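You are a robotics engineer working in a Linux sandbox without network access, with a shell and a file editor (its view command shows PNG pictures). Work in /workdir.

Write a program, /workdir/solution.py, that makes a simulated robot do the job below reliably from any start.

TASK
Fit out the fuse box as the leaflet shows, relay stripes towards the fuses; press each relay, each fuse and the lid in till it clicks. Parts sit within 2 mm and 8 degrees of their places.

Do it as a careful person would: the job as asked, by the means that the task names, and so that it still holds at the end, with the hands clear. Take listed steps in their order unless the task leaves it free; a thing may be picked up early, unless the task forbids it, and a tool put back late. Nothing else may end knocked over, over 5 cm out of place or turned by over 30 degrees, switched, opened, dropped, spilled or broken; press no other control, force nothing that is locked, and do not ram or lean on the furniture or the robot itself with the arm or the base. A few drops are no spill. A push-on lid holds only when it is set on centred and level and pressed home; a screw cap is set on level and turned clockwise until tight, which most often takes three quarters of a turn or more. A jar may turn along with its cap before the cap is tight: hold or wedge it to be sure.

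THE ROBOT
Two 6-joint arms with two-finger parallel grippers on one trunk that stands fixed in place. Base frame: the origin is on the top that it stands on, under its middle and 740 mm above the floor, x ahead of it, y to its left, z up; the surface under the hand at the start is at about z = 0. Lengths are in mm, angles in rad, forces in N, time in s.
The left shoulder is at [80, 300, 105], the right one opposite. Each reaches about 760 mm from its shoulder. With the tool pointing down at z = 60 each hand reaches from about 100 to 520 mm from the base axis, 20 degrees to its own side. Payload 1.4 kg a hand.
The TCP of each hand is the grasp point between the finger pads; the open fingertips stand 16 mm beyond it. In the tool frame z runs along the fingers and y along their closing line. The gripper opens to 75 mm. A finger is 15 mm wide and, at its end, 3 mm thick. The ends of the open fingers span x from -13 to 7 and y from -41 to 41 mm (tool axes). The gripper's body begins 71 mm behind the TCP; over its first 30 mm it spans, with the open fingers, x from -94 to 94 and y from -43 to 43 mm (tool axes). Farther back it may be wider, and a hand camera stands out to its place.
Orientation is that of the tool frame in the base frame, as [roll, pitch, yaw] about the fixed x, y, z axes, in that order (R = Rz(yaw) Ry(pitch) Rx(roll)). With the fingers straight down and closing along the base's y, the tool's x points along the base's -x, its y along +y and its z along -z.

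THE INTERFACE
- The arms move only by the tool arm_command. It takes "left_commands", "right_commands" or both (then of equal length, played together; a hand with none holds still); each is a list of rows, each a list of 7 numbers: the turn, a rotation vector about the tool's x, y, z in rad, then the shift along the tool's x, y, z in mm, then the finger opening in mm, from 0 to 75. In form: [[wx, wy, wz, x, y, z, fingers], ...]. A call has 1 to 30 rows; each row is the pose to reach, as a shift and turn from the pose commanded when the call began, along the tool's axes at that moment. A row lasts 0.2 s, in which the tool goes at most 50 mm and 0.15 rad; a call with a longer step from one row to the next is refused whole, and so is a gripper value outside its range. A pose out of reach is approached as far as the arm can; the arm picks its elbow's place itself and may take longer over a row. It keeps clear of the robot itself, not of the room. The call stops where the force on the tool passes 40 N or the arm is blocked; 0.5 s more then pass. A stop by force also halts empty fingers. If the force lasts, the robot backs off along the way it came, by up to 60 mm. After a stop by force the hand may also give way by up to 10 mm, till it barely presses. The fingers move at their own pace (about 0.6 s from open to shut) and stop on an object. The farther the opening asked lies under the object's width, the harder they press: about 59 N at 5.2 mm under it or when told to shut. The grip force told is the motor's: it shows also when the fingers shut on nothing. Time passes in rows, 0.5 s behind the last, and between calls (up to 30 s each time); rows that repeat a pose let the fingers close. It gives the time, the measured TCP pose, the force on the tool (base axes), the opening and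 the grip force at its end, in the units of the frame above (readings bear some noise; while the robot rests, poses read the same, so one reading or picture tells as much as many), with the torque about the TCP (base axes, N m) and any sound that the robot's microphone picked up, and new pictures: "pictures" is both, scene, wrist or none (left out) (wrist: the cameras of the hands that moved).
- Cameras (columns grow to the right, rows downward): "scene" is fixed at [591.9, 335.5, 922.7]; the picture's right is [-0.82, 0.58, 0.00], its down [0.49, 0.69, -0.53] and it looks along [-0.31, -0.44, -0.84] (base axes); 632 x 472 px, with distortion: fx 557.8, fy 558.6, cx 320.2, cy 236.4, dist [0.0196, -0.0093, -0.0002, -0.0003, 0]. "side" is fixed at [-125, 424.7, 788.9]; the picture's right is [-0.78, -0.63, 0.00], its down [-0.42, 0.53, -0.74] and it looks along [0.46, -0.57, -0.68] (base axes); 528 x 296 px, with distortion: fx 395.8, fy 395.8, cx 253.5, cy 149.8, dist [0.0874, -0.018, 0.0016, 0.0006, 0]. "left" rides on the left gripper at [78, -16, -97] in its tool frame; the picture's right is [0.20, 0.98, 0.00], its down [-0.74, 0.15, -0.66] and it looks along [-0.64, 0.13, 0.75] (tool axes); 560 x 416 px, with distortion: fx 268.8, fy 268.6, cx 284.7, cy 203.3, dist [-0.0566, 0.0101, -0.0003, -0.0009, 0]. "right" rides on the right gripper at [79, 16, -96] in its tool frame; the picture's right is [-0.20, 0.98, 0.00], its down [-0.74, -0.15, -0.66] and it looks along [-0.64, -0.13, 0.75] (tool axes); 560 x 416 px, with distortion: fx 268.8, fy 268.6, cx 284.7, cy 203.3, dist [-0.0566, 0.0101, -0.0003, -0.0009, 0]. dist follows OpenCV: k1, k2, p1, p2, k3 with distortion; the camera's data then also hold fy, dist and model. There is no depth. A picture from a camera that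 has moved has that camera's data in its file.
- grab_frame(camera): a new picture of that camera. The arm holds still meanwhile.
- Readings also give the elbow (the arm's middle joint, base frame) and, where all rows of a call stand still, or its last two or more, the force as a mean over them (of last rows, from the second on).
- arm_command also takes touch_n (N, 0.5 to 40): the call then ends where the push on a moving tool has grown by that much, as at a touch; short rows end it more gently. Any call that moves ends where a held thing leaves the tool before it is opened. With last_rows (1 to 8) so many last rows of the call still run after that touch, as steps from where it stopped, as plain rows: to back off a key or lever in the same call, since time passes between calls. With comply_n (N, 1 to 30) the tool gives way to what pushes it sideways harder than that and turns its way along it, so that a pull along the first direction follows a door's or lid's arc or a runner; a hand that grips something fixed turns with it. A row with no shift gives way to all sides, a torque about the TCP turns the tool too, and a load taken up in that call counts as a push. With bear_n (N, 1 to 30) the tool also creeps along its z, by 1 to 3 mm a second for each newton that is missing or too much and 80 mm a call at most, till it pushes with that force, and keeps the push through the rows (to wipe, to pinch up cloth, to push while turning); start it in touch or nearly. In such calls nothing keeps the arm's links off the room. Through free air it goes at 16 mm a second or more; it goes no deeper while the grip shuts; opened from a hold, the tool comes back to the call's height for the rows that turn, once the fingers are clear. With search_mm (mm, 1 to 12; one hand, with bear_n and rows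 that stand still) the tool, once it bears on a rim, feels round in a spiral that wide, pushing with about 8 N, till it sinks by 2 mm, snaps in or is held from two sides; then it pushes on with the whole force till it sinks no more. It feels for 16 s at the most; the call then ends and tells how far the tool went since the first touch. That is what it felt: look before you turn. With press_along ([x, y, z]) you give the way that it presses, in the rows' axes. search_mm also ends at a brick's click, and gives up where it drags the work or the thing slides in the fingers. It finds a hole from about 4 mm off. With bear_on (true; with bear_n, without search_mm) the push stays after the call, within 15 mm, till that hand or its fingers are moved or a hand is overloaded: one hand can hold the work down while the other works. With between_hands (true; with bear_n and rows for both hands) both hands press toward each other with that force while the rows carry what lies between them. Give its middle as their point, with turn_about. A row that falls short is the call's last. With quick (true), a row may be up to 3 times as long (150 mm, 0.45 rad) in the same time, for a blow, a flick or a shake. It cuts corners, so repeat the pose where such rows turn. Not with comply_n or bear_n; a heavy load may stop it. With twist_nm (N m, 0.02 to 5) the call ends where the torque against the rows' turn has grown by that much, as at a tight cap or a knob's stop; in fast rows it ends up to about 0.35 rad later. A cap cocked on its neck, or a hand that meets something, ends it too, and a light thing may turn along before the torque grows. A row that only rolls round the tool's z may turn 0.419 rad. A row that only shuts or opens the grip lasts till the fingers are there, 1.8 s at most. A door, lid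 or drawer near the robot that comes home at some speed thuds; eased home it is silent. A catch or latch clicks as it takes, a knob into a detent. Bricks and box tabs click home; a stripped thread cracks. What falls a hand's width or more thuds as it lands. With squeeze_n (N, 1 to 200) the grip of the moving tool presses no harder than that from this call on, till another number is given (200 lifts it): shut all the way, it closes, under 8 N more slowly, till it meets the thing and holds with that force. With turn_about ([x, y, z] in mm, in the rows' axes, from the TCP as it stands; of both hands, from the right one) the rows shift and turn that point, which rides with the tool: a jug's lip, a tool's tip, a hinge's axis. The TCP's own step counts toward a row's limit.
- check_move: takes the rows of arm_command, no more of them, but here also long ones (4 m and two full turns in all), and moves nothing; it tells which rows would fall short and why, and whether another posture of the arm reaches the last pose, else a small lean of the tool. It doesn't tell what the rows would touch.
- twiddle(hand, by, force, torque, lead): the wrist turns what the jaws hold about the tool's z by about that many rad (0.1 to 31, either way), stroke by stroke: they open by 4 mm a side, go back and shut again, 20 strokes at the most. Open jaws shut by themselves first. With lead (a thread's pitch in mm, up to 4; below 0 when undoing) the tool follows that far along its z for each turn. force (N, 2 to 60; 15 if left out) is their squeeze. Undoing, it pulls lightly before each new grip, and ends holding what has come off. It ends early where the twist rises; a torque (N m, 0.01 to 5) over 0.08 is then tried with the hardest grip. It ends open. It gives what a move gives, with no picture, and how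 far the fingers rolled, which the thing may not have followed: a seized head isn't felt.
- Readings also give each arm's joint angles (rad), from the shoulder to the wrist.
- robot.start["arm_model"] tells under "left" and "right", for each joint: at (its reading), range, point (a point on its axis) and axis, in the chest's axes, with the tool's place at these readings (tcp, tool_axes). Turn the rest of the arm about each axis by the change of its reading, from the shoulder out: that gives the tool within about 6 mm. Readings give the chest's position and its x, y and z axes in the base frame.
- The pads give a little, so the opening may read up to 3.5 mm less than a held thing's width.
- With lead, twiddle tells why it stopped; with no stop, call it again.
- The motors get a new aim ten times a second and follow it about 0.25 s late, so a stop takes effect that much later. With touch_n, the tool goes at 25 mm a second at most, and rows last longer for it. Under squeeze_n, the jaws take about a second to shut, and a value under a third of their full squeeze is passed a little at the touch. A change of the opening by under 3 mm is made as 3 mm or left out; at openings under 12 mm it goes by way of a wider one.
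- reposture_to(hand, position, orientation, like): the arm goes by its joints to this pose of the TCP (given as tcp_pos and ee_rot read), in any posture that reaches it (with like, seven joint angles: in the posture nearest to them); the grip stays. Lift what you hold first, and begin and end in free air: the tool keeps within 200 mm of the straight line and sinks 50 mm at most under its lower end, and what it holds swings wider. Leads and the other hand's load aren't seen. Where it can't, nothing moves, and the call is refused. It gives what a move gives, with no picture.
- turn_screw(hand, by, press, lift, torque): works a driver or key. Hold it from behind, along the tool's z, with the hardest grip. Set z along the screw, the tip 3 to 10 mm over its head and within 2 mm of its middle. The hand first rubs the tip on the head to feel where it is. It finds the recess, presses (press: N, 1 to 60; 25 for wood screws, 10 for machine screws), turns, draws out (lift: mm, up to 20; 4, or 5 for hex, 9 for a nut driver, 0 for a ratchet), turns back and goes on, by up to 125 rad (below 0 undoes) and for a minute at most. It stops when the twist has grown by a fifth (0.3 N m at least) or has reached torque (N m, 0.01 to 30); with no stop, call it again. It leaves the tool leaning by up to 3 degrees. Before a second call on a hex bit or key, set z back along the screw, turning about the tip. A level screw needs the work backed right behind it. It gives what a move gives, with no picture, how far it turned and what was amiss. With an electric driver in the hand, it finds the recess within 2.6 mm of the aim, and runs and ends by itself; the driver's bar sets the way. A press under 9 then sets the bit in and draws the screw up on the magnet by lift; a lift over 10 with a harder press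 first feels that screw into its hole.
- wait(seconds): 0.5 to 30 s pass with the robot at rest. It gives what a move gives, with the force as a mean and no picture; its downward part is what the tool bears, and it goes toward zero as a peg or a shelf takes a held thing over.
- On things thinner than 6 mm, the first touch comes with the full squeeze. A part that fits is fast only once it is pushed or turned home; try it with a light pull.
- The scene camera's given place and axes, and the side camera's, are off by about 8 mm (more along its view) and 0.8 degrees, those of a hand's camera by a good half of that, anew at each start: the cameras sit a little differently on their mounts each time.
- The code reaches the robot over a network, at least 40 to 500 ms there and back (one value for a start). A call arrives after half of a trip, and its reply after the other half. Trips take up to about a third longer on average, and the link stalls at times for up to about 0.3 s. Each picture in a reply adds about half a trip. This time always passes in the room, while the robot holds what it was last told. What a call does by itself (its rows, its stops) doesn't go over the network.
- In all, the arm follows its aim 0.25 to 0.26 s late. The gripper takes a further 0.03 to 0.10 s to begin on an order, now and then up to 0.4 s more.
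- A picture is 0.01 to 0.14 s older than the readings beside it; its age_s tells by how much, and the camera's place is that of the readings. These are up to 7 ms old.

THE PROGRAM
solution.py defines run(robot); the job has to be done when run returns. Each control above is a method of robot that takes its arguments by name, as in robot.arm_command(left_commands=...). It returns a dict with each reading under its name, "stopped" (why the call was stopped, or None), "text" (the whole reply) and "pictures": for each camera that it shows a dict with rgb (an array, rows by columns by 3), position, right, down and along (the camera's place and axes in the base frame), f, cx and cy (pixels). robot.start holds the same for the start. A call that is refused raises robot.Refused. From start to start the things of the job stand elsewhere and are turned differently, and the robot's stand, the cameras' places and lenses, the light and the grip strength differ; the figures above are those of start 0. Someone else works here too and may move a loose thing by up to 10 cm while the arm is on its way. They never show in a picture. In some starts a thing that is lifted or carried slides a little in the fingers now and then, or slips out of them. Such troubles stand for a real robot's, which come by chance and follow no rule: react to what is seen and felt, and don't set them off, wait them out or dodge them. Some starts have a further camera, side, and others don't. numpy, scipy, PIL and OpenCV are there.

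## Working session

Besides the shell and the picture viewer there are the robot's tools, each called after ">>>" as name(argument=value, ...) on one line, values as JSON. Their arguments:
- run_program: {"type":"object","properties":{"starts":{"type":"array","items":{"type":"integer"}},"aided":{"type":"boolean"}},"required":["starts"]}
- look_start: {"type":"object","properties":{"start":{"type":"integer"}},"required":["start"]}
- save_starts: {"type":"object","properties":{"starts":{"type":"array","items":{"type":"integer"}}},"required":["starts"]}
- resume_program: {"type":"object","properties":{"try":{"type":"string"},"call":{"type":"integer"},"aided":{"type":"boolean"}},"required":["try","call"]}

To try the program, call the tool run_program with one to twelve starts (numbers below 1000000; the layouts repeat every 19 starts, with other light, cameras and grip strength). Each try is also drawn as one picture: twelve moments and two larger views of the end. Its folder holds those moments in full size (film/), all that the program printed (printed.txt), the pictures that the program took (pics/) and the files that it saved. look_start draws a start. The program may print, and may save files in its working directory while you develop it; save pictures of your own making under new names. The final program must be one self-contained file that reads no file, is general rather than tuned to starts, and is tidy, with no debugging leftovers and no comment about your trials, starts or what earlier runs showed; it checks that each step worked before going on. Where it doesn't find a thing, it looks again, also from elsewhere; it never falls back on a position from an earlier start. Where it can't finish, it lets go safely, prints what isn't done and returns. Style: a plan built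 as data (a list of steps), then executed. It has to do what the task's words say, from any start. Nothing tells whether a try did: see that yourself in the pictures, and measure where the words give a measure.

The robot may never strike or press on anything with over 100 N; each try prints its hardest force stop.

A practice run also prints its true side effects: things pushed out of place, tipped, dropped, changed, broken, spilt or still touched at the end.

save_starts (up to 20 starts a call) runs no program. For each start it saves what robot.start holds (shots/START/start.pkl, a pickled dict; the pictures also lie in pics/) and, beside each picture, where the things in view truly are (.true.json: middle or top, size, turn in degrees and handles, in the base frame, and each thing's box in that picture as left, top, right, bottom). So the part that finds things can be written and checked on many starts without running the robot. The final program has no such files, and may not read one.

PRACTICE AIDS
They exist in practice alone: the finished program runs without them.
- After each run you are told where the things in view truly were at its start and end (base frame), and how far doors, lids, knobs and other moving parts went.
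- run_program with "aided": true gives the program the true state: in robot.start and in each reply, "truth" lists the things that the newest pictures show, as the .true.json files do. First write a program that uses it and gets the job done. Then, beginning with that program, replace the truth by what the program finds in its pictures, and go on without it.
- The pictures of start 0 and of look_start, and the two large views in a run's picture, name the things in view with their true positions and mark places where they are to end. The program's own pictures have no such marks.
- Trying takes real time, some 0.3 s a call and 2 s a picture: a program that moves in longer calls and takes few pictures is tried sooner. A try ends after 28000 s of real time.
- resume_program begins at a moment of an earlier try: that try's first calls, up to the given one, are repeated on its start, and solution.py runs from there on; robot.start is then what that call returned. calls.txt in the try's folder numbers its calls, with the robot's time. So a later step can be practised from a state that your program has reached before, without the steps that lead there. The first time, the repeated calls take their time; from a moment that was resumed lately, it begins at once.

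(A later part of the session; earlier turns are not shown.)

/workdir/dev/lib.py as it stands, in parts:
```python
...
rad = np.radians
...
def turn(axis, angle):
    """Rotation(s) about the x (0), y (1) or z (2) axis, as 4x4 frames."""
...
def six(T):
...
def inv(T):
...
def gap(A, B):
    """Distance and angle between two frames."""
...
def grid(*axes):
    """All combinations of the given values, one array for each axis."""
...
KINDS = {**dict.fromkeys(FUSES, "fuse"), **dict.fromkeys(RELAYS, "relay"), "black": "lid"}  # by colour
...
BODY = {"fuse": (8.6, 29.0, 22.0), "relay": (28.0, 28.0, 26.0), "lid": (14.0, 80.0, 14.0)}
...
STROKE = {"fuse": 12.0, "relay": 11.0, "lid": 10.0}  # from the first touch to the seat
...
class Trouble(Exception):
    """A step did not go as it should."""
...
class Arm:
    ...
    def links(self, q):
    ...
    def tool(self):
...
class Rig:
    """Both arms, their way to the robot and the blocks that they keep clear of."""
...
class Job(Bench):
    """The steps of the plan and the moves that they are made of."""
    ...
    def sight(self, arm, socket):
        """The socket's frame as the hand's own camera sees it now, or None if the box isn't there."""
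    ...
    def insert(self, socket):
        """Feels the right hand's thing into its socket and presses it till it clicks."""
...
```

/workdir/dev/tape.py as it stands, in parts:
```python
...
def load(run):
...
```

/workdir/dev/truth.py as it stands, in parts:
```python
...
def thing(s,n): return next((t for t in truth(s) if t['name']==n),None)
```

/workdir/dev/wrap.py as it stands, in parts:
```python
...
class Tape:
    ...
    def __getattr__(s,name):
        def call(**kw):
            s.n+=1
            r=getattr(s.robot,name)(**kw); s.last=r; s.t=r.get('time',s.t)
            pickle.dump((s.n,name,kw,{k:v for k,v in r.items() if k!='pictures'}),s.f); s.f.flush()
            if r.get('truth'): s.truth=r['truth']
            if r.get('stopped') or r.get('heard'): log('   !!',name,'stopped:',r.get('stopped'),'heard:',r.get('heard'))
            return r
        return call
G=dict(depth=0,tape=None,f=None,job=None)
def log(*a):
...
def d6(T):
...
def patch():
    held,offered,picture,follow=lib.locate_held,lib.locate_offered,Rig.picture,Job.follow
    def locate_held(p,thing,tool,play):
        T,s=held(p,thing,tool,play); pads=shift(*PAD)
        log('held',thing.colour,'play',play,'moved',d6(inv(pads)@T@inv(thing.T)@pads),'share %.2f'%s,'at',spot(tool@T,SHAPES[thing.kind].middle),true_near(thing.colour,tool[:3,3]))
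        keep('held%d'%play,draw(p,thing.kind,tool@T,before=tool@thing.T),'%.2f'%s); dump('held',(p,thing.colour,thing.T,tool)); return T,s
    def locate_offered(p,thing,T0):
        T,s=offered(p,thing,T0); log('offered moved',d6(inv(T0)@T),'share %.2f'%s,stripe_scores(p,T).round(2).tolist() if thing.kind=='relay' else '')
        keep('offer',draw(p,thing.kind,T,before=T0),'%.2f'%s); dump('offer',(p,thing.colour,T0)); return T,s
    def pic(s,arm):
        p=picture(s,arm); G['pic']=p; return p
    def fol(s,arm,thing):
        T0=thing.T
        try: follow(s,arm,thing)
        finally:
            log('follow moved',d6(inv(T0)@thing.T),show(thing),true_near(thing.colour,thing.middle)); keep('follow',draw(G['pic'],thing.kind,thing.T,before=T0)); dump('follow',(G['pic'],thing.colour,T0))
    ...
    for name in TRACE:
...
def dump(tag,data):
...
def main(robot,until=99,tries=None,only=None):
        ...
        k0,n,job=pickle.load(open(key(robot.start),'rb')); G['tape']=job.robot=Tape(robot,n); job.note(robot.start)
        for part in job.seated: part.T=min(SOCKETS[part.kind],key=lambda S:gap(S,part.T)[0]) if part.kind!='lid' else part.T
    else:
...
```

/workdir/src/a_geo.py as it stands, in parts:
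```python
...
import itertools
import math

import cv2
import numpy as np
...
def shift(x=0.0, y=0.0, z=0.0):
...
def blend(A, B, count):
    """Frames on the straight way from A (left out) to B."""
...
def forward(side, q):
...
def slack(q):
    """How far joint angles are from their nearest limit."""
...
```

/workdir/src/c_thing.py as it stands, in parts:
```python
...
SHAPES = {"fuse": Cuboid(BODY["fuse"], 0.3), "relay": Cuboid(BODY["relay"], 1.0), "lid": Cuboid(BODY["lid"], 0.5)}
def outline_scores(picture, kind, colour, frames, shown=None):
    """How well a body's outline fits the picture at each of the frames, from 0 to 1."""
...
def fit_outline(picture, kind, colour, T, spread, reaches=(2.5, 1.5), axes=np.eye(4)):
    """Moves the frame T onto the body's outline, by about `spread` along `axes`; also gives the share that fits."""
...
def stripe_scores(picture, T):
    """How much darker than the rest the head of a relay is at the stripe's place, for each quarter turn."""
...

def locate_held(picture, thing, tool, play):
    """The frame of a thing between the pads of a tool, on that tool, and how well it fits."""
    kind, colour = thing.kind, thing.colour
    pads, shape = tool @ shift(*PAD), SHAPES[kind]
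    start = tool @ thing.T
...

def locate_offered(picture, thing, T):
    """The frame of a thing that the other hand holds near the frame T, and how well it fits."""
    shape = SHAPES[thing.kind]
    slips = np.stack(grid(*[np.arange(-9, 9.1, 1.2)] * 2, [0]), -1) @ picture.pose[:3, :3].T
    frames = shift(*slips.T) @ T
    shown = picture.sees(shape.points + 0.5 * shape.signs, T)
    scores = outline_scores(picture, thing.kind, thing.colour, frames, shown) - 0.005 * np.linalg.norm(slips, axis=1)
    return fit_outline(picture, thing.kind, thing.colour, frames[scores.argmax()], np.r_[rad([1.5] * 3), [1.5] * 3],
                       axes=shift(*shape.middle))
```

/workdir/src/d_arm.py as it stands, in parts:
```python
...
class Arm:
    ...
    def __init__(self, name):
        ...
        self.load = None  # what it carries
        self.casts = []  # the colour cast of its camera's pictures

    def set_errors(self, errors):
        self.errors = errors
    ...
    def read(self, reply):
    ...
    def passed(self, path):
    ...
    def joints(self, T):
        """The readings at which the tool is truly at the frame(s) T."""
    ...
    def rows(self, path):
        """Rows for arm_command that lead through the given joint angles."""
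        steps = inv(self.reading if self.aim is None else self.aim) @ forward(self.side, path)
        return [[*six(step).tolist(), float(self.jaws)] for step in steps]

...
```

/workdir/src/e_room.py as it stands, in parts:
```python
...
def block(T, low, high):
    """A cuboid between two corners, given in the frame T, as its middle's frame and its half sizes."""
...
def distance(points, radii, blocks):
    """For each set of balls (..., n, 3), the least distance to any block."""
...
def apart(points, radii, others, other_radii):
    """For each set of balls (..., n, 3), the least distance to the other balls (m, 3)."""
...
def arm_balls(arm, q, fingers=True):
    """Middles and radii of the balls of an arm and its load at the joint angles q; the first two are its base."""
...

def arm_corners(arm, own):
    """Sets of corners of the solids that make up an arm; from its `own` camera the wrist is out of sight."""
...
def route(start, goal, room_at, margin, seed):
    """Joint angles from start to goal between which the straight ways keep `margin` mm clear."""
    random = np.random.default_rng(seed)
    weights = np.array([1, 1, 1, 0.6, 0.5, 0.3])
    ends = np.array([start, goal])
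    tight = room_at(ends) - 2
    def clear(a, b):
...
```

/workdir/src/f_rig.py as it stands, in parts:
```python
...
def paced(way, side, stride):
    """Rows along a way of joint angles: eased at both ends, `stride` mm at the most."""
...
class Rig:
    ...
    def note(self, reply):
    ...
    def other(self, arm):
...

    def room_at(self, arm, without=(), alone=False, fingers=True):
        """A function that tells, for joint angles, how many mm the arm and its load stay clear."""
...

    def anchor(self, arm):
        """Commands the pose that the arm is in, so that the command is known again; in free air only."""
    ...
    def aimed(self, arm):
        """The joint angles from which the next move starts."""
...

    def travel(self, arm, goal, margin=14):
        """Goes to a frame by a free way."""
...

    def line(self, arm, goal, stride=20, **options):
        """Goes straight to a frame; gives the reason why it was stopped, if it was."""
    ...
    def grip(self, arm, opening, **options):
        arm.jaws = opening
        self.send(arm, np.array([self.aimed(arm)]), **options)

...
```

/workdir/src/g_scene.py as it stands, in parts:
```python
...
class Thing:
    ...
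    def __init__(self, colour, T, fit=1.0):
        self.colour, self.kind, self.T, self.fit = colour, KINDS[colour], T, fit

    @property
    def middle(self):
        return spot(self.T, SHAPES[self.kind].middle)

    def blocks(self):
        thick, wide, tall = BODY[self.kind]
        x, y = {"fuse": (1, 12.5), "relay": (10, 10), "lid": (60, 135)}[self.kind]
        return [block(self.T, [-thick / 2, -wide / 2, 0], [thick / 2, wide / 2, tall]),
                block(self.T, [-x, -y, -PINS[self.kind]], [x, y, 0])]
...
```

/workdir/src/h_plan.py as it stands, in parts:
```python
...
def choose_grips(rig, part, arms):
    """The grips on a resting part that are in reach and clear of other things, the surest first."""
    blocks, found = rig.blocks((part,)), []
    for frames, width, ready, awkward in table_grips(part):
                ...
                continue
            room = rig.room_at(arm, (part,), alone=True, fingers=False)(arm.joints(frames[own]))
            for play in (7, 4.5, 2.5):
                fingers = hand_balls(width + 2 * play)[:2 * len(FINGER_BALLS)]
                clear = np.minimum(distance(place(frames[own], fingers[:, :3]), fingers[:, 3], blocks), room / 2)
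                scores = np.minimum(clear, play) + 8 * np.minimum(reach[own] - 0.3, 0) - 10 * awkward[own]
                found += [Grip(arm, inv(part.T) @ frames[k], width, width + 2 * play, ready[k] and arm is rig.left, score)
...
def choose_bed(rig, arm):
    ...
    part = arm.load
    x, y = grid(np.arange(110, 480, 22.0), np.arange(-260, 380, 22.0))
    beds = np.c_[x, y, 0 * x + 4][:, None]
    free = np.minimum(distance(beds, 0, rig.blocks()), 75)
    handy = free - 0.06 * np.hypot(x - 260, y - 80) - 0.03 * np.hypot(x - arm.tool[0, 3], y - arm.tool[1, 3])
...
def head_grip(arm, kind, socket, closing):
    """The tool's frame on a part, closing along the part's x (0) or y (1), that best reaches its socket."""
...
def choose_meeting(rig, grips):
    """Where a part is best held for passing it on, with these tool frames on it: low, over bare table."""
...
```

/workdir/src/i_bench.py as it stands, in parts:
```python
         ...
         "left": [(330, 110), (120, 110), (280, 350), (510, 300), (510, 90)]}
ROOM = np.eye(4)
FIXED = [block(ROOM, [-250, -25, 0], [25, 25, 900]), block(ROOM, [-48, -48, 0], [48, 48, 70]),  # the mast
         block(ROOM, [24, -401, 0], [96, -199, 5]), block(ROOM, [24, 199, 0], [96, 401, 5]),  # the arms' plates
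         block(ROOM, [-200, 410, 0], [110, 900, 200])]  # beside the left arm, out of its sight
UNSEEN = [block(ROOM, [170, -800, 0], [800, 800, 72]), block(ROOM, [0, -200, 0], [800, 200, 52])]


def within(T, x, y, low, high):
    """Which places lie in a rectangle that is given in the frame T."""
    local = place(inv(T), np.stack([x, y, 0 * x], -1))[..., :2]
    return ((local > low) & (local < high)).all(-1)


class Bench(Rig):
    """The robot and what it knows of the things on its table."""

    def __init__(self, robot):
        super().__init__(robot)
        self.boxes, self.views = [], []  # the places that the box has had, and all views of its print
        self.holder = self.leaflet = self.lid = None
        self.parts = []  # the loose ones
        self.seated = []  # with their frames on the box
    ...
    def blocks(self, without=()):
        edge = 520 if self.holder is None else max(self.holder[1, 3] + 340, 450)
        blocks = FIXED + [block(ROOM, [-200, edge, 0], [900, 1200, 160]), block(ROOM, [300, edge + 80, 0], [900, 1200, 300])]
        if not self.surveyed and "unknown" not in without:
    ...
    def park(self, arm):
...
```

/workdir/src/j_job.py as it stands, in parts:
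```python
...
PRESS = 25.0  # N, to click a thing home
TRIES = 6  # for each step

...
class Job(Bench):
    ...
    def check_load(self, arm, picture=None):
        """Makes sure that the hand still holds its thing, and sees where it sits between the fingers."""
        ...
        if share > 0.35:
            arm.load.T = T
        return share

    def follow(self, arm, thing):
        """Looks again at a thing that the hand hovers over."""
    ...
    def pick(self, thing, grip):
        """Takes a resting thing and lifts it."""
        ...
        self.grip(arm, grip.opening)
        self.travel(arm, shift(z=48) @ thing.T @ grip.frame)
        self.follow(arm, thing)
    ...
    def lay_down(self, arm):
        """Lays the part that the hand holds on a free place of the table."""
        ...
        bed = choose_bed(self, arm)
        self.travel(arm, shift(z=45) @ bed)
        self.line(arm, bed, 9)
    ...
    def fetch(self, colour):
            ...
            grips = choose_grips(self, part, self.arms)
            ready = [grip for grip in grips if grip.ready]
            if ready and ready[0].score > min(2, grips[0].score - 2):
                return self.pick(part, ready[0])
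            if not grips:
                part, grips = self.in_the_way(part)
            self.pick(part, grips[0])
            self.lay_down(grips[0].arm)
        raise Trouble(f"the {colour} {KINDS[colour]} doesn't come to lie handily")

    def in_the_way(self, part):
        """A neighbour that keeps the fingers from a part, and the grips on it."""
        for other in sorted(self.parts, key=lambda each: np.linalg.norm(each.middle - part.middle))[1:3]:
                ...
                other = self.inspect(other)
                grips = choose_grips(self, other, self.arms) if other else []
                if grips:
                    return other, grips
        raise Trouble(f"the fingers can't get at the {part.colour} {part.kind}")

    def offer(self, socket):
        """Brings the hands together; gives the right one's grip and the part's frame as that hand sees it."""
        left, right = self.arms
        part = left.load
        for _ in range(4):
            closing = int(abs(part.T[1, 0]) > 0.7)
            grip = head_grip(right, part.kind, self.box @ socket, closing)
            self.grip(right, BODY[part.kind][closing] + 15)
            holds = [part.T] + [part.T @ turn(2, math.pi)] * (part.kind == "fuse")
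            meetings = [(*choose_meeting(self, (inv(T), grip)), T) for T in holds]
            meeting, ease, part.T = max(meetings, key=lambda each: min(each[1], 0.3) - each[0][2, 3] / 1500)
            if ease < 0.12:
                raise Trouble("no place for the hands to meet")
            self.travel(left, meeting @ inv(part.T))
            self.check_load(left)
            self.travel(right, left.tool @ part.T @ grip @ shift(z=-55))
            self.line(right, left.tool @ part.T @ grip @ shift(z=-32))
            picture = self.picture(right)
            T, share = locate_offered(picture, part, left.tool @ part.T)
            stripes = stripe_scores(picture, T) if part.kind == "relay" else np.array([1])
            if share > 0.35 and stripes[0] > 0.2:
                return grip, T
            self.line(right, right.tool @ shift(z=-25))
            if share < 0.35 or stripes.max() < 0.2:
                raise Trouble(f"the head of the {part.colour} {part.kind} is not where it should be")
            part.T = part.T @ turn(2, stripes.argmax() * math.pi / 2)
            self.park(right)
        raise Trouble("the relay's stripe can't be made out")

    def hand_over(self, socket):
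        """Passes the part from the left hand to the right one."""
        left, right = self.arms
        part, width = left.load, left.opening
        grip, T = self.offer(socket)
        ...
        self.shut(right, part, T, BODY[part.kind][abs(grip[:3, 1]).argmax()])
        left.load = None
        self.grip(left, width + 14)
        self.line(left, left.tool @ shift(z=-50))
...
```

```bash
cd /workdir; python3 - <<'EOF'
import re
def sub(f,a,b,n=1):
    s=open(f).read(); assert s.count(a)>=1,(f,a); open(f,'w').write(s.replace(a,b) if n==0 else s.replace(a,b,n))
sub('src/a_geo.py','import math\n','import math\nimport re\n')
sub('src/d_arm.py',"        self.casts = []  # the colour cast of its camera's pictures\n","        self.casts = []  # the colour cast of its camera's pictures\n        self.barred = []  # joint angles that the robot won't take\n")
sub('src/e_room.py','''def arm_corners(''','''ROOM = np.eye(4)
ROBOT = [block(ROOM, [-250, -25, 0], [25, 25, 900]), block(ROOM, [-48, -48, 0], [48, 48, 70]),  # the mast
         block(ROOM, [24, -401, 0], [96, -199, 15]), block(ROOM, [24, 199, 0], [96, 401, 15])]  # the arms' plates
PEDESTALS = np.array([(60, y, z) for y in (-300, 300) for z in (30, 90)], float)
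JOINT_WEIGHTS = np.array([1, 1, 1, 0.6, 0.5, 0.3])  # how much each joint moves the hand


def body_room(points, radii):
    """How far the hand, among an arm's balls, stays from the robot's fixed parts and from its upper arm."""
    hand, radii = points[..., 16:, :], radii[16:]
    upper = np.linalg.norm(hand[..., None, :] - points[..., None, 3:7, :], axis=-1).min(-1) - 38 - radii
    return np.min([distance(hand, radii, ROBOT), apart(hand, radii, PEDESTALS, 52), upper.min(-1)], 0)


def barred_room(arm, q):
    """Roughly how many mm joint angles stay from those that the robot won't take."""
    ways = (np.asarray(q)[..., None, :] - np.reshape(arm.barred, (-1, 6))) * JOINT_WEIGHTS
    return 150 * np.linalg.norm(ways, axis=-1).min(-1, initial=9) - 15


def arm_corners(''')
sub('src/e_room.py',"    weights = np.array([1, 1, 1, 0.6, 0.5, 0.3])\n    ends = np.array([start, goal])","    weights, ends = JOINT_WEIGHTS, np.array([start, goal])")
s=open('src/f_rig.py').read()
a=s.index('    def room_at('); b=s.index('    def anchor(')
s=s[:a]+'''    def room_at(self, arm, without=(), alone=False, fingers=True, shy=15):
        """A function that tells, for joint angles, how many mm the arm and its load stay clear.

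        The robot keeps a distance from its own body, which is allowed for with `shy` mm.
        """
        blocks = self.blocks(without)
        others, other_radii = arm_balls(self.other(arm), self.other(arm).q)
        coarse = (other_radii > 5) | (np.arange(len(others)) % 5 == 0)
        others, other_radii = others[coarse], np.maximum(other_radii[coarse], 7)

        def room(q):
            points, radii = arm_balls(arm, q, fingers)
            least = np.minimum(body_room(points, radii) - shy, barred_room(arm, q))
            points, radii = points[..., 3:, :], radii[3:]
            least = np.min([least, distance(points, radii, blocks), (points[..., 2] - radii).min(-1)], 0)
            return least if alone else np.minimum(least, apart(points, radii, others, other_radii) - 5)

        return room

    def send(self, arm, path, **options):
        """Plays rows of joint angles; gives the reason why they were stopped, if they were."""
        for k in range(0, len(path), 30):
            piece = path[k:k + 30]
            try:
                reply = self.robot.arm_command(**{arm.name + "_commands": arm.rows(piece)}, **options)
            except self.robot.Refused as refusal:
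                arm.aim = None
                raise Trouble(f"a move was refused: {refusal}") from refusal
            stop = reply["stopped"] or next((why for key, why in reply.items() if "out of reach" in key), None)
            known = not stop and "bear_n" not in options
            if known:
                arm.passed(piece)
            arm.aim = forward(arm.side, piece[-1]) if known else None
            self.note(reply)
            if stop:
                return stop
        return None

    def permitted(self, arm, path):
        """Whether the robot would take these joint angles; it is asked where they come near its body."""
        if body_room(*arm_balls(arm, path)).min() > 60:
            return True
        path = path[np.linspace(0, len(path) - 1, min(len(path), 30)).round().astype(int)]
        try:
            short = re.search(r"\\(row (\\d+):", self.robot.check_move(**{arm.name + "_commands": arm.rows(path)})["text"])
        except self.robot.Refused:
            return True
        if short:
            arm.barred.append(path[int(short[1]) - 1])
        return not short

'''+s[b:]
a=s.index('    def travel('); b=s.index('    def line(')
s=s[:a]+'''    def way_to(self, arm, goal, margin=14, then=None):
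        """Rows of a free way to a frame, from which the arm can go straight on to the frame `then`."""
        if arm.slack(goal) < 0:
            raise Trouble("out of reach")
        if arm.aim is None:
            self.anchor(arm)
        last = arm.joints(blend(goal, goal if then is None else then, 4))
        for _ in range(5):
            if barred_room(arm, last).min() < 0:
                break
            self.routes += 1
            corners = route(self.aimed(arm), arm.joints(goal), self.room_at(arm), margin, self.routes)
            legs = [paced(np.linspace(a, b, 60), arm.side, 42) for a, b in zip(corners, corners[1:])]
            path = np.vstack([row for leg in legs for row in (leg, leg[-1:])])
            if self.permitted(arm, np.vstack([path, last])):
                return path
        raise Trouble("too near the robot's body")

    def travel(self, arm, goal, margin=14, then=None):
        stop = self.send(arm, self.way_to(arm, goal, margin, then))
        if stop:
            raise Trouble(f"stopped on the way: {stop}")

'''+s[b:]
open('src/f_rig.py','w').write(s)
s=open('src/i_bench.py').read()
a=s.index('ROOM = np.eye(4)'); b=s.index('UNSEEN =')
s=s[:a]+'BLIND_SPOT = block(ROOM, [-200, 410, 0], [110, 900, 200])  # beside the left arm\n'+s[b:]
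s=s.replace('blocks = FIXED + [block(ROOM, [-200, edge','blocks = [ROBOT[0], BLIND_SPOT, block(ROOM, [-200, edge')
open('src/i_bench.py','w').write(s)
sub('src/h_plan.py',"    blocks, found = rig.blocks((part,)), []","    blocks, found = rig.blocks((part,)) + ROBOT, []")
sub('src/h_plan.py',"            room = rig.room_at(arm, (part,), alone=True, fingers=False)(arm.joints(frames[own]))\n",
"""            q = arm.joints(frames[own])
            room = rig.room_at(arm, (part,), alone=True, fingers=False, shy=0)(q)
            ease = 8 * np.minimum(reach[own] - 0.3, 0) + 0.1 * np.minimum(body_room(*arm_balls(arm, q, False)) - 35, 0)
""")
sub('src/h_plan.py',"np.minimum(clear, play) + 8 * np.minimum(reach[own] - 0.3, 0) - 10 * awkward[own]","np.minimum(clear, play) + ease - 10 * awkward[own]")
sub('src/h_plan.py',"    free = np.minimum(distance(beds, 0, rig.blocks()), 75)","    free = np.minimum(np.minimum(distance(beds, 0, rig.blocks()), distance(beds, 55, ROBOT)), 75)")
sub('src/j_job.py','''            ready = [grip for grip in grips if grip.ready]
            if ready and ready[0].score > min(2, grips[0].score - 2):
                return self.pick(part, ready[0])
            if not grips:
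                part, grips = self.in_the_way(part)
            self.pick(part, grips[0])
            self.lay_down(grips[0].arm)
''','''            least = min(2, grips[0].score - 2) if grips else 0
            grip = self.first_possible(part, [grip for grip in grips if grip.ready and grip.score > least] + grips)
            if grip is not None and grip.ready:
                return self.pick(part, grip)
            if grip is None:
                part, grip = self.in_the_way(part)
            self.pick(part, grip)
            self.lay_down(grip.arm)
''')
sub('src/j_job.py','''    def in_the_way(self, part):
        """A neighbour that keeps the fingers from a part, and the grips on it."""''','''    def first_possible(self, part, grips):
        """The first of the grips on a part to which the robot finds a way, or None."""
        failures = 0
        for grip in grips:
            arm, goal = grip.arm, part.T @ grip.frame
            if barred_room(arm, arm.joints(np.array([goal, HOVER @ goal]))).min() > 0 and failures < 15:
                try:
                    self.park(self.other(arm))
                    self.grip(arm, grip.opening)
                    self.way_to(arm, HOVER @ goal, then=goal)
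                    return grip
                except Trouble:
                    failures += 1
        return None

    def in_the_way(self, part):
        """A neighbour that keeps the fingers from a part, and a grip on it."""''')
sub('src/j_job.py','''                grips = choose_grips(self, other, self.arms) if other else []
                if grips:
                    return other, grips''','''                grip = self.first_possible(other, choose_grips(self, other, self.arms)) if other else None
                if grip is not None:
                    return other, grip''')
sub('src/j_job.py',"self.travel(arm, shift(z=48) @ thing.T @ grip.frame)","self.travel(arm, HOVER @ thing.T @ grip.frame)")
sub('src/j_job.py',"self.travel(arm, shift(z=45) @ bed)","self.travel(arm, HOVER @ bed, then=bed)")
sub('src/j_job.py',"TRIES = 6","HOVER = shift(z=48)  # from where the hand works to where it comes and goes\nTRIES = 6")
sub('src/f_rig.py','''        arm.jaws = opening
        self.send(arm, np.array([self.aimed(arm)]), **options)''','''        if opening != arm.jaws:
            arm.jaws = opening
            self.send(arm, np.array([self.aimed(arm)]), **options)''')
sub('dev/wrap.py',"if r.get('stopped') or r.get('heard'): log('   !!',name,'stopped:',r.get('stopped'),'heard:',r.get('heard'))","if r.get('stopped') or r.get('heard'): log('   !!',name,'stopped:',r.get('stopped'),'heard:',r.get('heard'))\n            for k in r:\n                if 'out of reach' in k: log('   !!',k,r[k])\n            if name=='check_move' and 'short' in r['text']: log('   !! check',r['text'][-130:])")
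sub('dev/wrap.py',"        for part in job.seated:","        for a in job.arms: a.__dict__.setdefault('barred',[])\n        for part in job.seated:")
EOF
cat > dev/ed.py <<'EOF'
def sub(f,a,b,n=1):
    f='/workdir/'+(f if '/' in f else 'src/'+f); s=open(f).read(); assert s.count(a)>=1,(f,a); open(f,'w').write(s.replace(a,b) if n==0 else s.replace(a,b,n))
def between(f,a,b,new):
    f='/workdir/'+(f if '/' in f else 'src/'+f); s=open(f).read(); i=s.index(a); j=s.index(b,i+1) if b else len(s); open(f,'w').write(s[:i]+new+s[j:])
EOF
dev/build.sh; sed -i 's/tries=1/tries=2/' solution.py; cat solution.py
```

```text
import sys
sys.path.insert(0,'/workdir/dev')
import wrap
def run(robot): wrap.main(robot,until=2,tries=2)
```

>>> resume_program(try="020_start0", call=58, aided=true)

```text
start 0: the program ran to its end; ended at 279 s after 69 calls; force stops 0; side effects: relay is still touched; picture: runs/023_start0/film.png
truly, at the start (base frame, mm): fuse box middle [310.0, -190.0, 25.0], turned -90.0 degrees; red fuse middle [410.0, -51.0, 4.0], turned 2.0 degrees; yellow fuse middle [129.0, -90.0, 4.0], turned -120.0 degrees; green fuse middle [501.0, 72.0, 4.0], turned 76.0 degrees; blue fuse middle [202.0, -164.0, 4.0], turned 39.0 degrees; yellow fuse middle [358.0, 224.0, 4.0], turned -18.0 degrees; orange fuse middle [324.0, 112.0, 24.0], turned 90.0 degrees; green fuse middle [324.0, 67.0, 24.0], turned 90.0 degrees; red fuse middle [466.0, -32.0, 4.0], turned -165.0 degrees; grey relay middle [387.0, 122.0, 28.0], turned 90.0 degrees; white relay middle [387.0, 58.0, 28.0], turned 90.0 degrees; grey relay middle [449.0, -119.0, 14.0], turned -157.0 degrees; teal relay middle [282.0, 202.0, 14.0], turned 19.0 degrees; clear lid middle [309.0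, -490.0, 40.0], turned 156.0 degrees; lid board middle [356.0, -443.0, 5.0], turned -90.0 degrees; black plug middle [327.0, 467.0, 8.0], turned 0.0 degrees
truly, at the end (base frame, mm): fuse box middle [310.0, -190.0, 25.0], turned -90.0 degrees; red fuse middle [410.0, -51.0, 4.0], turned 2.0 degrees; yellow fuse middle [129.0, -90.0, 4.0], turned -120.0 degrees; green fuse middle [501.0, 72.0, 4.0], turned 76.0 degrees; blue fuse middle [202.0, -164.0, 4.0], turned 39.0 degrees; yellow fuse middle [358.0, 224.0, 4.0], turned -18.0 degrees; orange fuse middle [324.0, 112.0, 24.0], turned 90.0 degrees; green fuse middle [324.0, 67.0, 24.0], turned 90.0 degrees; red fuse middle [466.0, -32.0, 4.0], turned -165.0 degrees; grey relay middle [186.0, -12.0, 102.0], turned 59.0 degrees; white relay middle [387.0, 58.0, 28.0], turned 90.0 degrees; grey relay middle [449.0, -119.0, 14.0], turned -157.0 degrees; teal relay middle [282.0, 202.0, 14.0], turned 19.0 degrees; clear lid middle [309.0, -490.0, 40.0], turned 156.0 degrees; fuse and relay board middle [354.0, 90.0, 10.0], turned -90.0 degrees; red plug middle [187.0, 417.0, 8.0], turned 0.0 degrees
relay 1, grey: the head of the grey relay is not where it should be
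relay 1, grey: the head of the grey relay is not where it should be
GAVE UP at 1 relay 1, grey call 127
```

```bash
cd /workdir; cat > dev/lg.sh <<'EOF'
#!/bin/bash
# lg.sh run [from] [to]: the log without the dull lines
cat /workdir/runs/$1*/log.txt | awk -v a=${2:-0} -v b=${3:-99999} '$1>=a && $1<=b' | grep -v -E ' (park|face) (left|right)| pick_out | fetch | fit ' | sed -E 's/ +/ /g'
EOF
chmod +x dev/lg.sh; dev/lg.sh 023 68; python3 dev/ov.py 023 5
```

```text
 69 176.0 held grey play 3 moved [-0. -0.1 -0.2 -1.4 -0. 0.3] share 0.69 at [384.9 122.5 83.7] true grey relay [384. 123. 78.]
 69 176.0 lay_down left
 74 185.8 inspect <grey [245.8 316.5 14. ] z[-0.5 -0.9 0. ] fit1.00>
 77 188.0 -> <grey [243.5 316.9 13.3] z[-0.5 -0.9 0. ] fit0.76>
 77 188.0 -> <grey [243.5 316.9 13.3] z[-0.5 -0.9 0. ] fit0.76>
 79 190.1 !! check ow 26: joint 6 at its end (1 is at the shoulder); short by 2.0 mm and 2.862 rad; another posture of the arm reaches the last pose)
 80 190.1 !! check ow 26: joint 6 at its end (1 is at the shoulder); short by 9.0 mm and 2.915 rad; another posture of the arm reaches the last pose)
 81 190.1 !! check ow 26: joint 6 at its end (1 is at the shoulder); short by 10.0 mm and 2.95 rad; another posture of the arm reaches the last pose)
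 82 190.1 pick <grey [243.5 316.9 13.3] z[-0.5 -0.9 0. ] fit0.76> <grip left w28 o42 ready1 s5.5>
 85 201.7 follow moved [-0.2 0. -0. -0.3 0.3 0.1] <grey [243.1 317. 13.1] z[-0.5 -0.9 0. ] fit0.76> true grey relay [245. 319. 14.]
 88 206.6 shut left <grey [243.1 317. 13.1] z[-0.5 -0.9 0. ] fit0.76> [ 46.8 -80.9 46.8 249.6 328.3 13.1] 28.00
 91 209.9 held grey play 3 moved [ 1.4 -0.7 -0.3 0.2 0.2 -0.4] share 0.64 at [243. 316.6 67.7] true grey relay [245. 319. 69.]
 91 209.9 hand_over [ 0. 0. 0. -93. 30. 0.]
 91 209.9 offer [ 0. 0. 0. -93. 30. 0.]
 94 215.3 held grey play 3 moved [-0.1 1.1 -0.1 0.5 -0.1 -0.8] share 0.48 at [264.9 21.2 76.6] true grey relay [270. 23. 75.]
 94 215.3 held grey play 9 moved [-0.1 1.1 -0.1 0.5 -0.1 -0.8] share 0.48 at [264.9 21.2 76.6] true grey relay [270. 23. 75.]
 98 225.5 offered moved [ 0.2 -0.4 0.3 2.6 -3.3 -4. ] share 0.43 [0.06, -0.13, -0.11, -0.06]
 99 227.4 TROUBLE the head of the grey relay is not where it should be
 99 227.4 recover
 99 227.4 lay_down left
 106 244.1 inspect <grey [263.6 312.1 14. ] z[-0.9 0.5 0. ] fit1.00>
 109 247.9 -> <grey [261.8 313.5 13.5] z[-0.9 0.5 0. ] fit0.91>
 109 247.9 -> <grey [261.8 313.5 13.5] z[-0.9 0.5 0. ] fit0.91>
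 110 249.9 pick <grey [261.8 313.5 13.5] z[-0.9 0.5 0. ] fit0.91> <grip left w28 o42 ready1 s6.7>
 112 252.6 follow moved [ 0. 0. -0. -0.7 0.9 -1. ] <grey [263. 313.8 12.7] z[-0.9 0.5 0. ] fit0.91> true grey relay [266. 308. 14.]
 116 258.9 shut left <grey [263. 313.8 12.7] z[-0.9 0.5 0. ] fit0.91> [-24. -87.7 -24. 274.2 307.2 12.7] 28.00
 119 262.3 held grey play 3 moved [ 0.6 -0.5 0.1 -0.9 0.1 -0.4] share 0.66 at [262.8 313.5 65.8] true grey relay [266. 310. 67.]
 119 262.3 hand_over [ 0. 0. 0. -93. 30. 0.]
 119 262.3 offer [ 0. 0. 0. -93. 30. 0.]
 122 268.6 held grey play 3 moved [ 0.3 0.8 -0.5 -0.4 0.1 0.7] share 0.48 at [182.8 -14.5 104.6] true grey relay [186. -12. 102.]
 122 268.6 held grey play 9 moved [ 0.3 0.8 -0.5 -0.4 0.1 0.7] share 0.48 at [182.8 -14.5 104.6] true grey relay [186. -12. 102.]
 126 276.9 offered moved [ 0.2 0.1 0.8 2.9 -3. -2. ] share 0.49 [0.14, -0.18, -0.21, -0.14]
 127 278.9 TROUBLE the head of the grey relay is not where it should be
12
```

View /workdir/v/a.png

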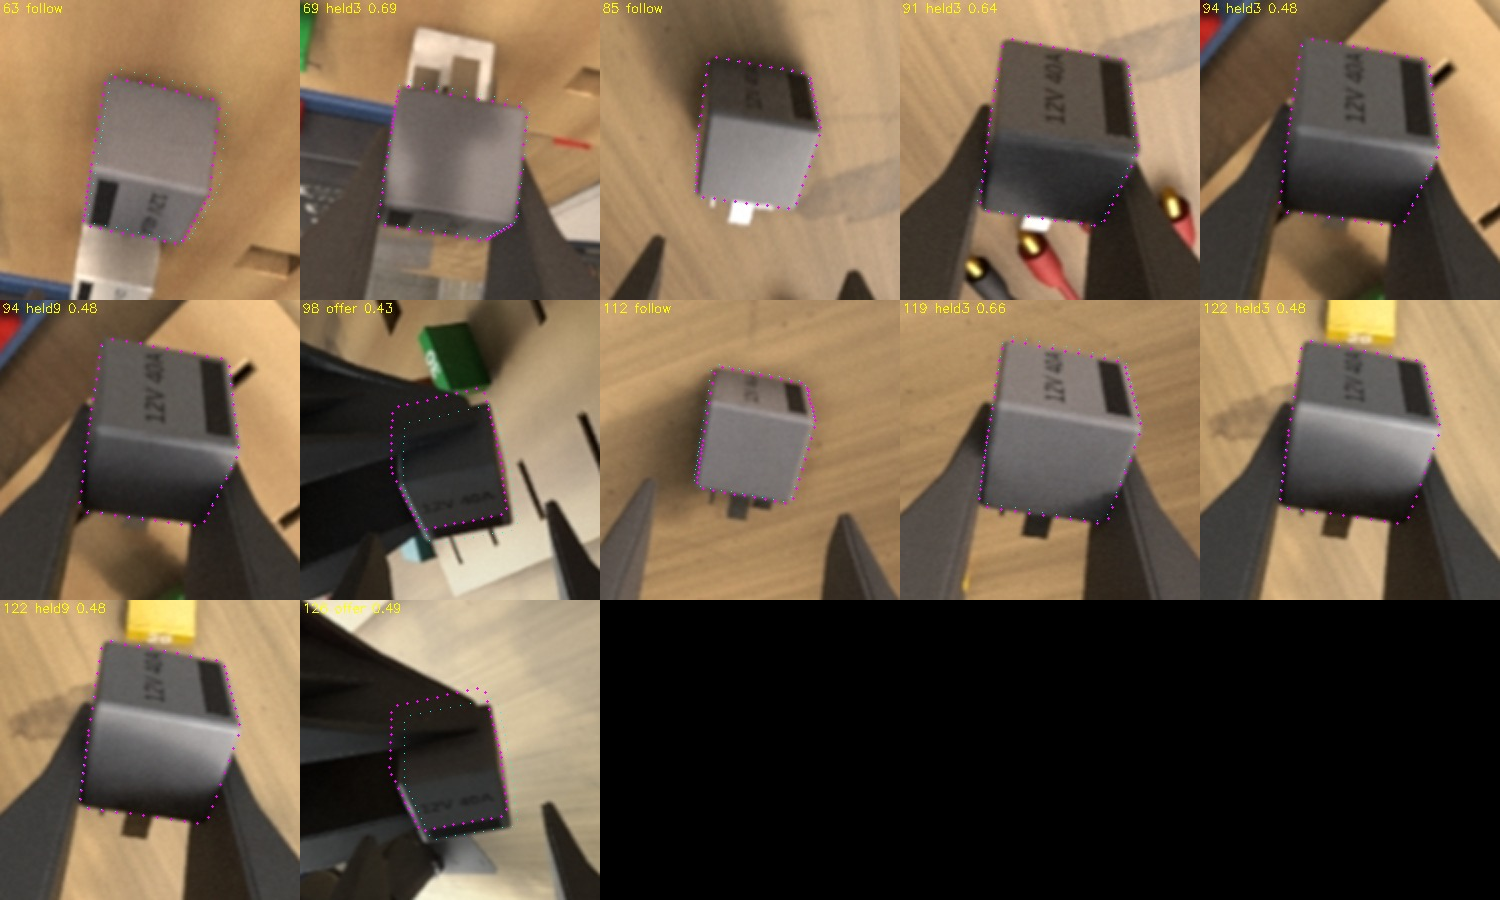

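```bash
cd /workdir/dev; python3 - <<'EOF'
from ed import *
sub('d_arm.py','''        steps = inv(self.reading if self.aim is None else self.aim) @ forward(self.side, path)
        return [[*six(step).tolist(), float(self.jaws)] for step in steps]''','''        rows = [np.zeros(6)]
        for step in inv(self.reading if self.aim is None else self.aim) @ forward(self.side, path):
            row = six(step)
            if np.linalg.norm(row[:3] - rows[-1][:3]) > math.pi:  # past half a turn
                row[:3] *= 1 - 2 * math.pi / np.linalg.norm(row[:3])
            rows.append(row)
        return [[*row.tolist(), float(self.jaws)] for row in rows[1:]]''')
sub('h_plan.py','np.arange(-260, 380, 22.0)','np.arange(-260, 300, 22.0)')
sub('c_thing.py','''def locate_held(picture, thing, tool, play):
    """The frame of a thing between the pads of a tool, on that tool, and how well it fits."""
    kind, colour = thing.kind, thing.colour
''','''def in_shade(colour):
    """What can be told of a colour in the shade of a hand."""
    return "metal" if colour in ("grey", "white") else colour


def locate_held(picture, thing, tool, play):
    """The frame of a thing between the pads of a tool, on that tool, and how well it fits."""
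    kind, colour = thing.kind, in_shade(thing.colour)
''')
sub('c_thing.py','''    shape = SHAPES[thing.kind]
    slips = np.stack(grid(*[np.arange(-9, 9.1, 1.2)] * 2, [0]), -1)''','''    shape, colour = SHAPES[thing.kind], in_shade(thing.colour)
    slips = np.stack(grid(*[np.arange(-6, 6.1, 1)] * 2, [0]), -1)''')
sub('c_thing.py','''outline_scores(picture, thing.kind, thing.colour, frames, shown) - 0.005 * np.linalg.norm(slips, axis=1)
    return fit_outline(picture, thing.kind, thing.colour,''','''outline_scores(picture, thing.kind, colour, frames, shown) - 0.015 * np.linalg.norm(slips, axis=1)
    return fit_outline(picture, thing.kind, colour,''')
sub('j_job.py','''            arm.load.T = T
        return share''','''            arm.load.T = T
            if arm.load.kind == "relay":
                arm.load.read_stripe(picture, arm.tool @ T)
        return share''')
sub('g_scene.py','''        self.colour, self.kind, self.T, self.fit = colour, KINDS[colour], T, fit
''','''        self.colour, self.kind, self.T, self.fit = colour, KINDS[colour], T, fit
        self.striped = self.kind != "relay"  # whether it is known which way round it is

    def read_stripe(self, picture, T):
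        """Turns a relay's frame to its stripe, if the picture shows that at T; gives the turn."""
        scores = stripe_scores(picture, T)
        quarters = turn(2, scores.argmax() * math.pi / 2 * (scores.max() > 0.15))
        self.T, self.striped = self.T @ quarters, self.striped or scores.max() > 0.15
        return quarters
''')
between('j_job.py','    def offer(','    def hand_over(','''    def offer(self, socket):
        """Brings the hands together; gives the right one's grip and the part's frame as that hand sees it."""
        left, right = self.arms
        part = left.load
        for _ in range(4):
            closing = int(abs(part.T[1, 0]) > 0.7)
            grip = head_grip(right, part.kind, self.box @ socket, closing)
            self.grip(right, BODY[part.kind][closing] + 15)
            holds = [part.T] + [part.T @ turn(2, math.pi)] * (part.kind == "fuse")
            meetings = [(*choose_meeting(self, (inv(T), grip)), T) for T in holds]
            meeting, ease, part.T = max(meetings, key=lambda each: min(each[1], 0.3) - each[0][2, 3] / 1500)
            if ease < 0.12:
                raise Trouble("no place for the hands to meet")
            self.travel(left, meeting @ inv(part.T))
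            self.check_load(left)
            if gap(left.tool @ part.T, meeting)[1] > rad(45):
                continue
            self.travel(right, left.tool @ part.T @ grip @ shift(z=-55))
            self.line(right, left.tool @ part.T @ grip @ shift(z=-32))
            picture = self.picture(right)
            T, share = locate_offered(picture, part, left.tool @ part.T)
            if share < 0.4:
                T = left.tool @ part.T
            turned = part.kind == "relay" and part.read_stripe(picture, T)[0, 0] < 0.5
            if part.striped and not turned:
                return grip, T
            self.line(right, right.tool @ shift(z=-25))
            self.park(right)
            if not part.striped:
                break
        raise Trouble("the relay's stripe can't be made out")

''')
sub('j_job.py','''        left.load = None
        self.grip(left, width + 14)''','''        left.load, right.load.striped = None, True
        self.grip(left, width + 14)''')
sub('dev/wrap.py',"        for part in job.seated:","        for p in job.parts+[job.lid]+job.seated:\n            if p is not None: p.__dict__.setdefault('striped',p.kind!='relay')\n        for part in job.seated:")
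EOF
./build.sh
```

```text
(no output)
```

>>> resume_program(try="020_start0", call=58, aided=true)

```text
start 0: the program ran to its end; ended at 268 s after 63 calls; force stops 0; side effects: none; picture: runs/024_start0/film.png
truly, at the start (base frame, mm): fuse box middle [310.0, -190.0, 25.0], turned -90.0 degrees; red fuse middle [410.0, -51.0, 4.0], turned 2.0 degrees; yellow fuse middle [129.0, -90.0, 4.0], turned -120.0 degrees; green fuse middle [501.0, 72.0, 4.0], turned 76.0 degrees; blue fuse middle [202.0, -164.0, 4.0], turned 39.0 degrees; yellow fuse middle [358.0, 224.0, 4.0], turned -18.0 degrees; orange fuse middle [324.0, 112.0, 24.0], turned 90.0 degrees; green fuse middle [324.0, 67.0, 24.0], turned 90.0 degrees; red fuse middle [466.0, -32.0, 4.0], turned -165.0 degrees; grey relay middle [387.0, 122.0, 28.0], turned 90.0 degrees; white relay middle [387.0, 58.0, 28.0], turned 90.0 degrees; grey relay middle [449.0, -119.0, 14.0], turned -157.0 degrees; teal relay middle [282.0, 202.0, 14.0], turned 19.0 degrees; clear lid middle [309.0, -490.0, 40.0], turned 156.0 degrees; lid board middle [356.0, -443.0, 5.0], turned -90.0 degrees; black plug middle [327.0, 467.0, 8.0], turned 0.0 degrees
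truly, at the end (base frame, mm): fuse box middle [310.0, -190.0, 25.0], turned -90.0 degrees; red fuse middle [410.0, -51.0, 4.0], turned 2.0 degrees; yellow fuse middle [129.0, -90.0, 4.0], turned -120.0 degrees; green fuse middle [501.0, 72.0, 4.0], turned 76.0 degrees; blue fuse middle [202.0, -164.0, 4.0], turned 39.0 degrees; yellow fuse middle [358.0, 224.0, 4.0], turned -18.0 degrees; orange fuse middle [324.0, 112.0, 24.0], turned 90.0 degrees; green fuse middle [324.0, 67.0, 24.0], turned 90.0 degrees; red fuse middle [466.0, -32.0, 4.0], turned -165.0 degrees; grey relay middle [340.0, -97.0, 58.0], turned 89.0 degrees; white relay middle [387.0, 58.0, 28.0], turned 90.0 degrees; grey relay middle [449.0, -119.0, 14.0], turned -157.0 degrees; teal relay middle [282.0, 202.0, 14.0], turned 19.0 degrees; clear lid middle [309.0, -490.0, 40.0], turned 156.0 degrees; fuse and relay board middle [354.0, 90.0, 10.0], turned -90.0 degrees; fuse box leaflet middle [621.0, -191.0, 133.0], turned -91.0 degrees
reached 2 call 121 t 267 cpu 7
```

```bash
cd /workdir; dev/lg.sh 024 86; python3 dev/ov.py 024 5
```

```text
 87 209.3 shut left <grey [243.7 291. 13. ] z[-0.5 0.9 0. ] fit0.70> [-47.8 -80.5 -47.8 249.9 279.6 13. ] 28.00
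 90 212.6 held grey play 3 moved [-0. -0.2 -0.1 -0.4 -0. -0. ] share 0.72 at [244.3 291.1 67.5] true grey relay [246. 285. 68.]
 90 212.6 hand_over [ 0. 0. 0. -93. 30. 0.]
 90 212.6 offer [ 0. 0. 0. -93. 30. 0.]
 94 220.7 held grey play 3 moved [ 0.6 -0. 0.3 -0.5 -0. 0.7] share 0.77 at [417.7 210.7 68.6] true grey relay [417. 214. 67.]
 98 228.0 offered moved [-0. 0.2 -0.5 -1.5 -0.3 -1.9] share 0.86 [0.52, -0.56, -0.57, -0.52]
 98 228.0 -> ([-116.4 116.4 20.5 -0. -4.6 28.1] [ 45.6 31.5 -78.2 418.9 223.1 60.2])
 100 231.8 shut right <grey [5.6 0. 7. ] z[1. 0. 0.] fit1.00> [ 45.6 31.5 -78.2 418.9 223.1 60.2] 28.00
 106 241.7 held grey play 3 moved [-0. 0.5 0.1 -0.3 -0.2 0. ] share 0.92 at [417.9 213.1 68.4] true grey relay [417. 214. 67.]
 106 241.7 insert [ 0. 0. 0. -93. 30. 0.]
 106 241.7 hover right [ 0. 0. 0. -93. 30. 0.]
 107 245.8 sight right [ 0. 0. 0. -93. 30. 0.]
 108 245.8 held grey play 3 moved [ 0.3 -0. -0.2 0. -0.1 0.1] share 0.82 at [341. -93.9 116.3] true grey relay [338. -94. 112.]
 108 245.8 -> [ 0. -0.1 -90.2 341.5 -96.5 50. ]
 108 245.8 -> [ 0. -0.1 -90.2 341.5 -96.5 50. ]
 109 247.9 sight right [ 0. 0. 0. -93. 30. 0.]
 110 247.9 held grey play 3 moved [-0.2 -0.8 0.3 -0.1 0.2 0.3] share 0.90 at [341.1 -96.3 79.9] true grey relay [337. -98. 75.]
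 110 247.9 -> [ 0.3 -0.1 -90.4 342.2 -95.7 51. ]
 116 259.3 press right
 117 261.8 !! arm_command stopped: None heard: snap
 117 261.8 -> True
 117 261.8 let_go right [ 0. 0. 0. -93. 30. 0.]
9
```

View /workdir/v/a.png

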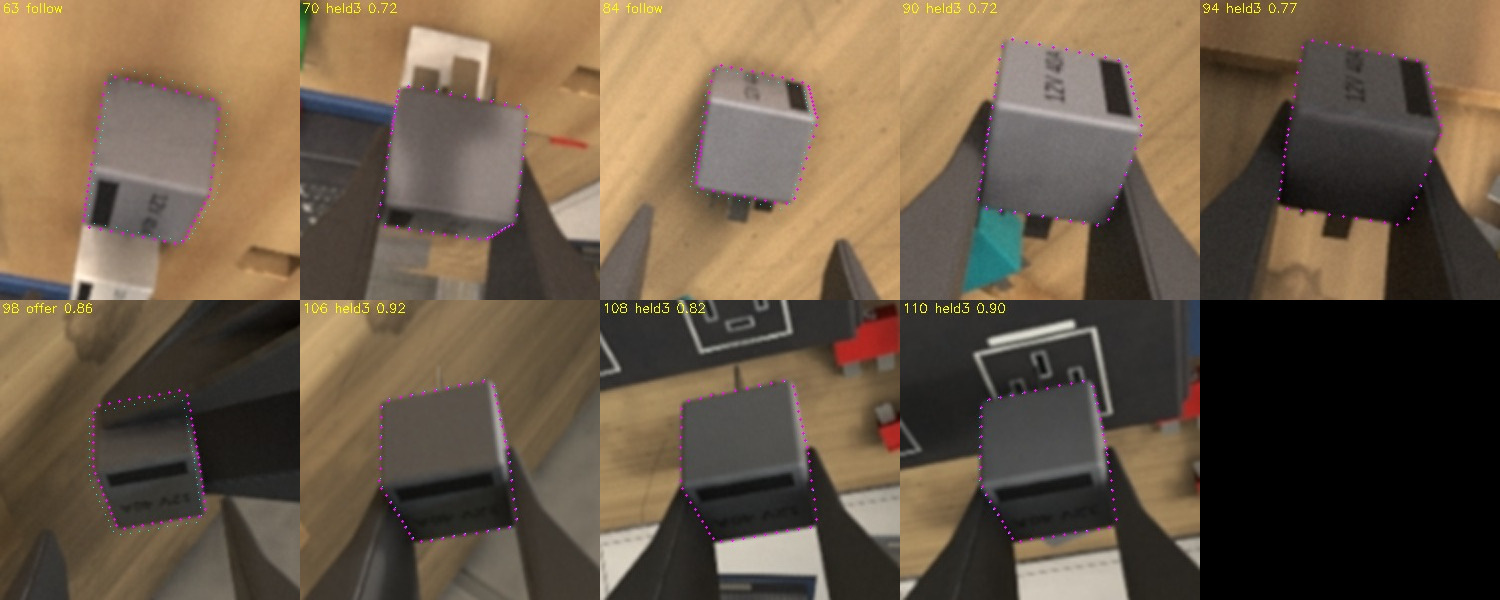

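```bash
cd /workdir/dev; python3 - <<'EOF'
from ed import *
sub('dev/wrap.py',"    lib.locate_held,lib","""    send,sight,insert=Rig.send,Job.sight,Job.insert
    def snd(s,arm,path,**k):
        r=send(s,arm,path,**k)
        if G.get('seat') is not None and arm.load is not None:
            S=inv(G['seat']@shift(z=STROKE[arm.load.kind])); a=d6(S@arm.tool@arm.load.T)
            log('at',a[3:],'deg',a[:3],'cmd',(S@arm.links(path[-1])[-1]@arm.load.T)[:3,3],'rows',len(path),'F',arm.force,k.get('bear_n',''))
        return r
    def sgt(s,arm,socket):
        G['seat']=None; G['seat']=r=sight(s,arm,socket); dump('sight',(G['pic'],s.box,socket,arm.load.colour,arm.load.T,arm.tool)); return r
    def ins(s,socket):
        try: return insert(s,socket)
        finally: G['seat']=None
    Rig.send,Job.sight,Job.insert=snd,sgt,ins
    lib.locate_held,lib""")
EOF
cd ..; cat > solution.py <<'EOF'
import sys
sys.path.insert(0,'/workdir/dev')
import wrap
def run(robot): wrap.main(robot,tries=3)
EOF
```

```text
(no output)
```

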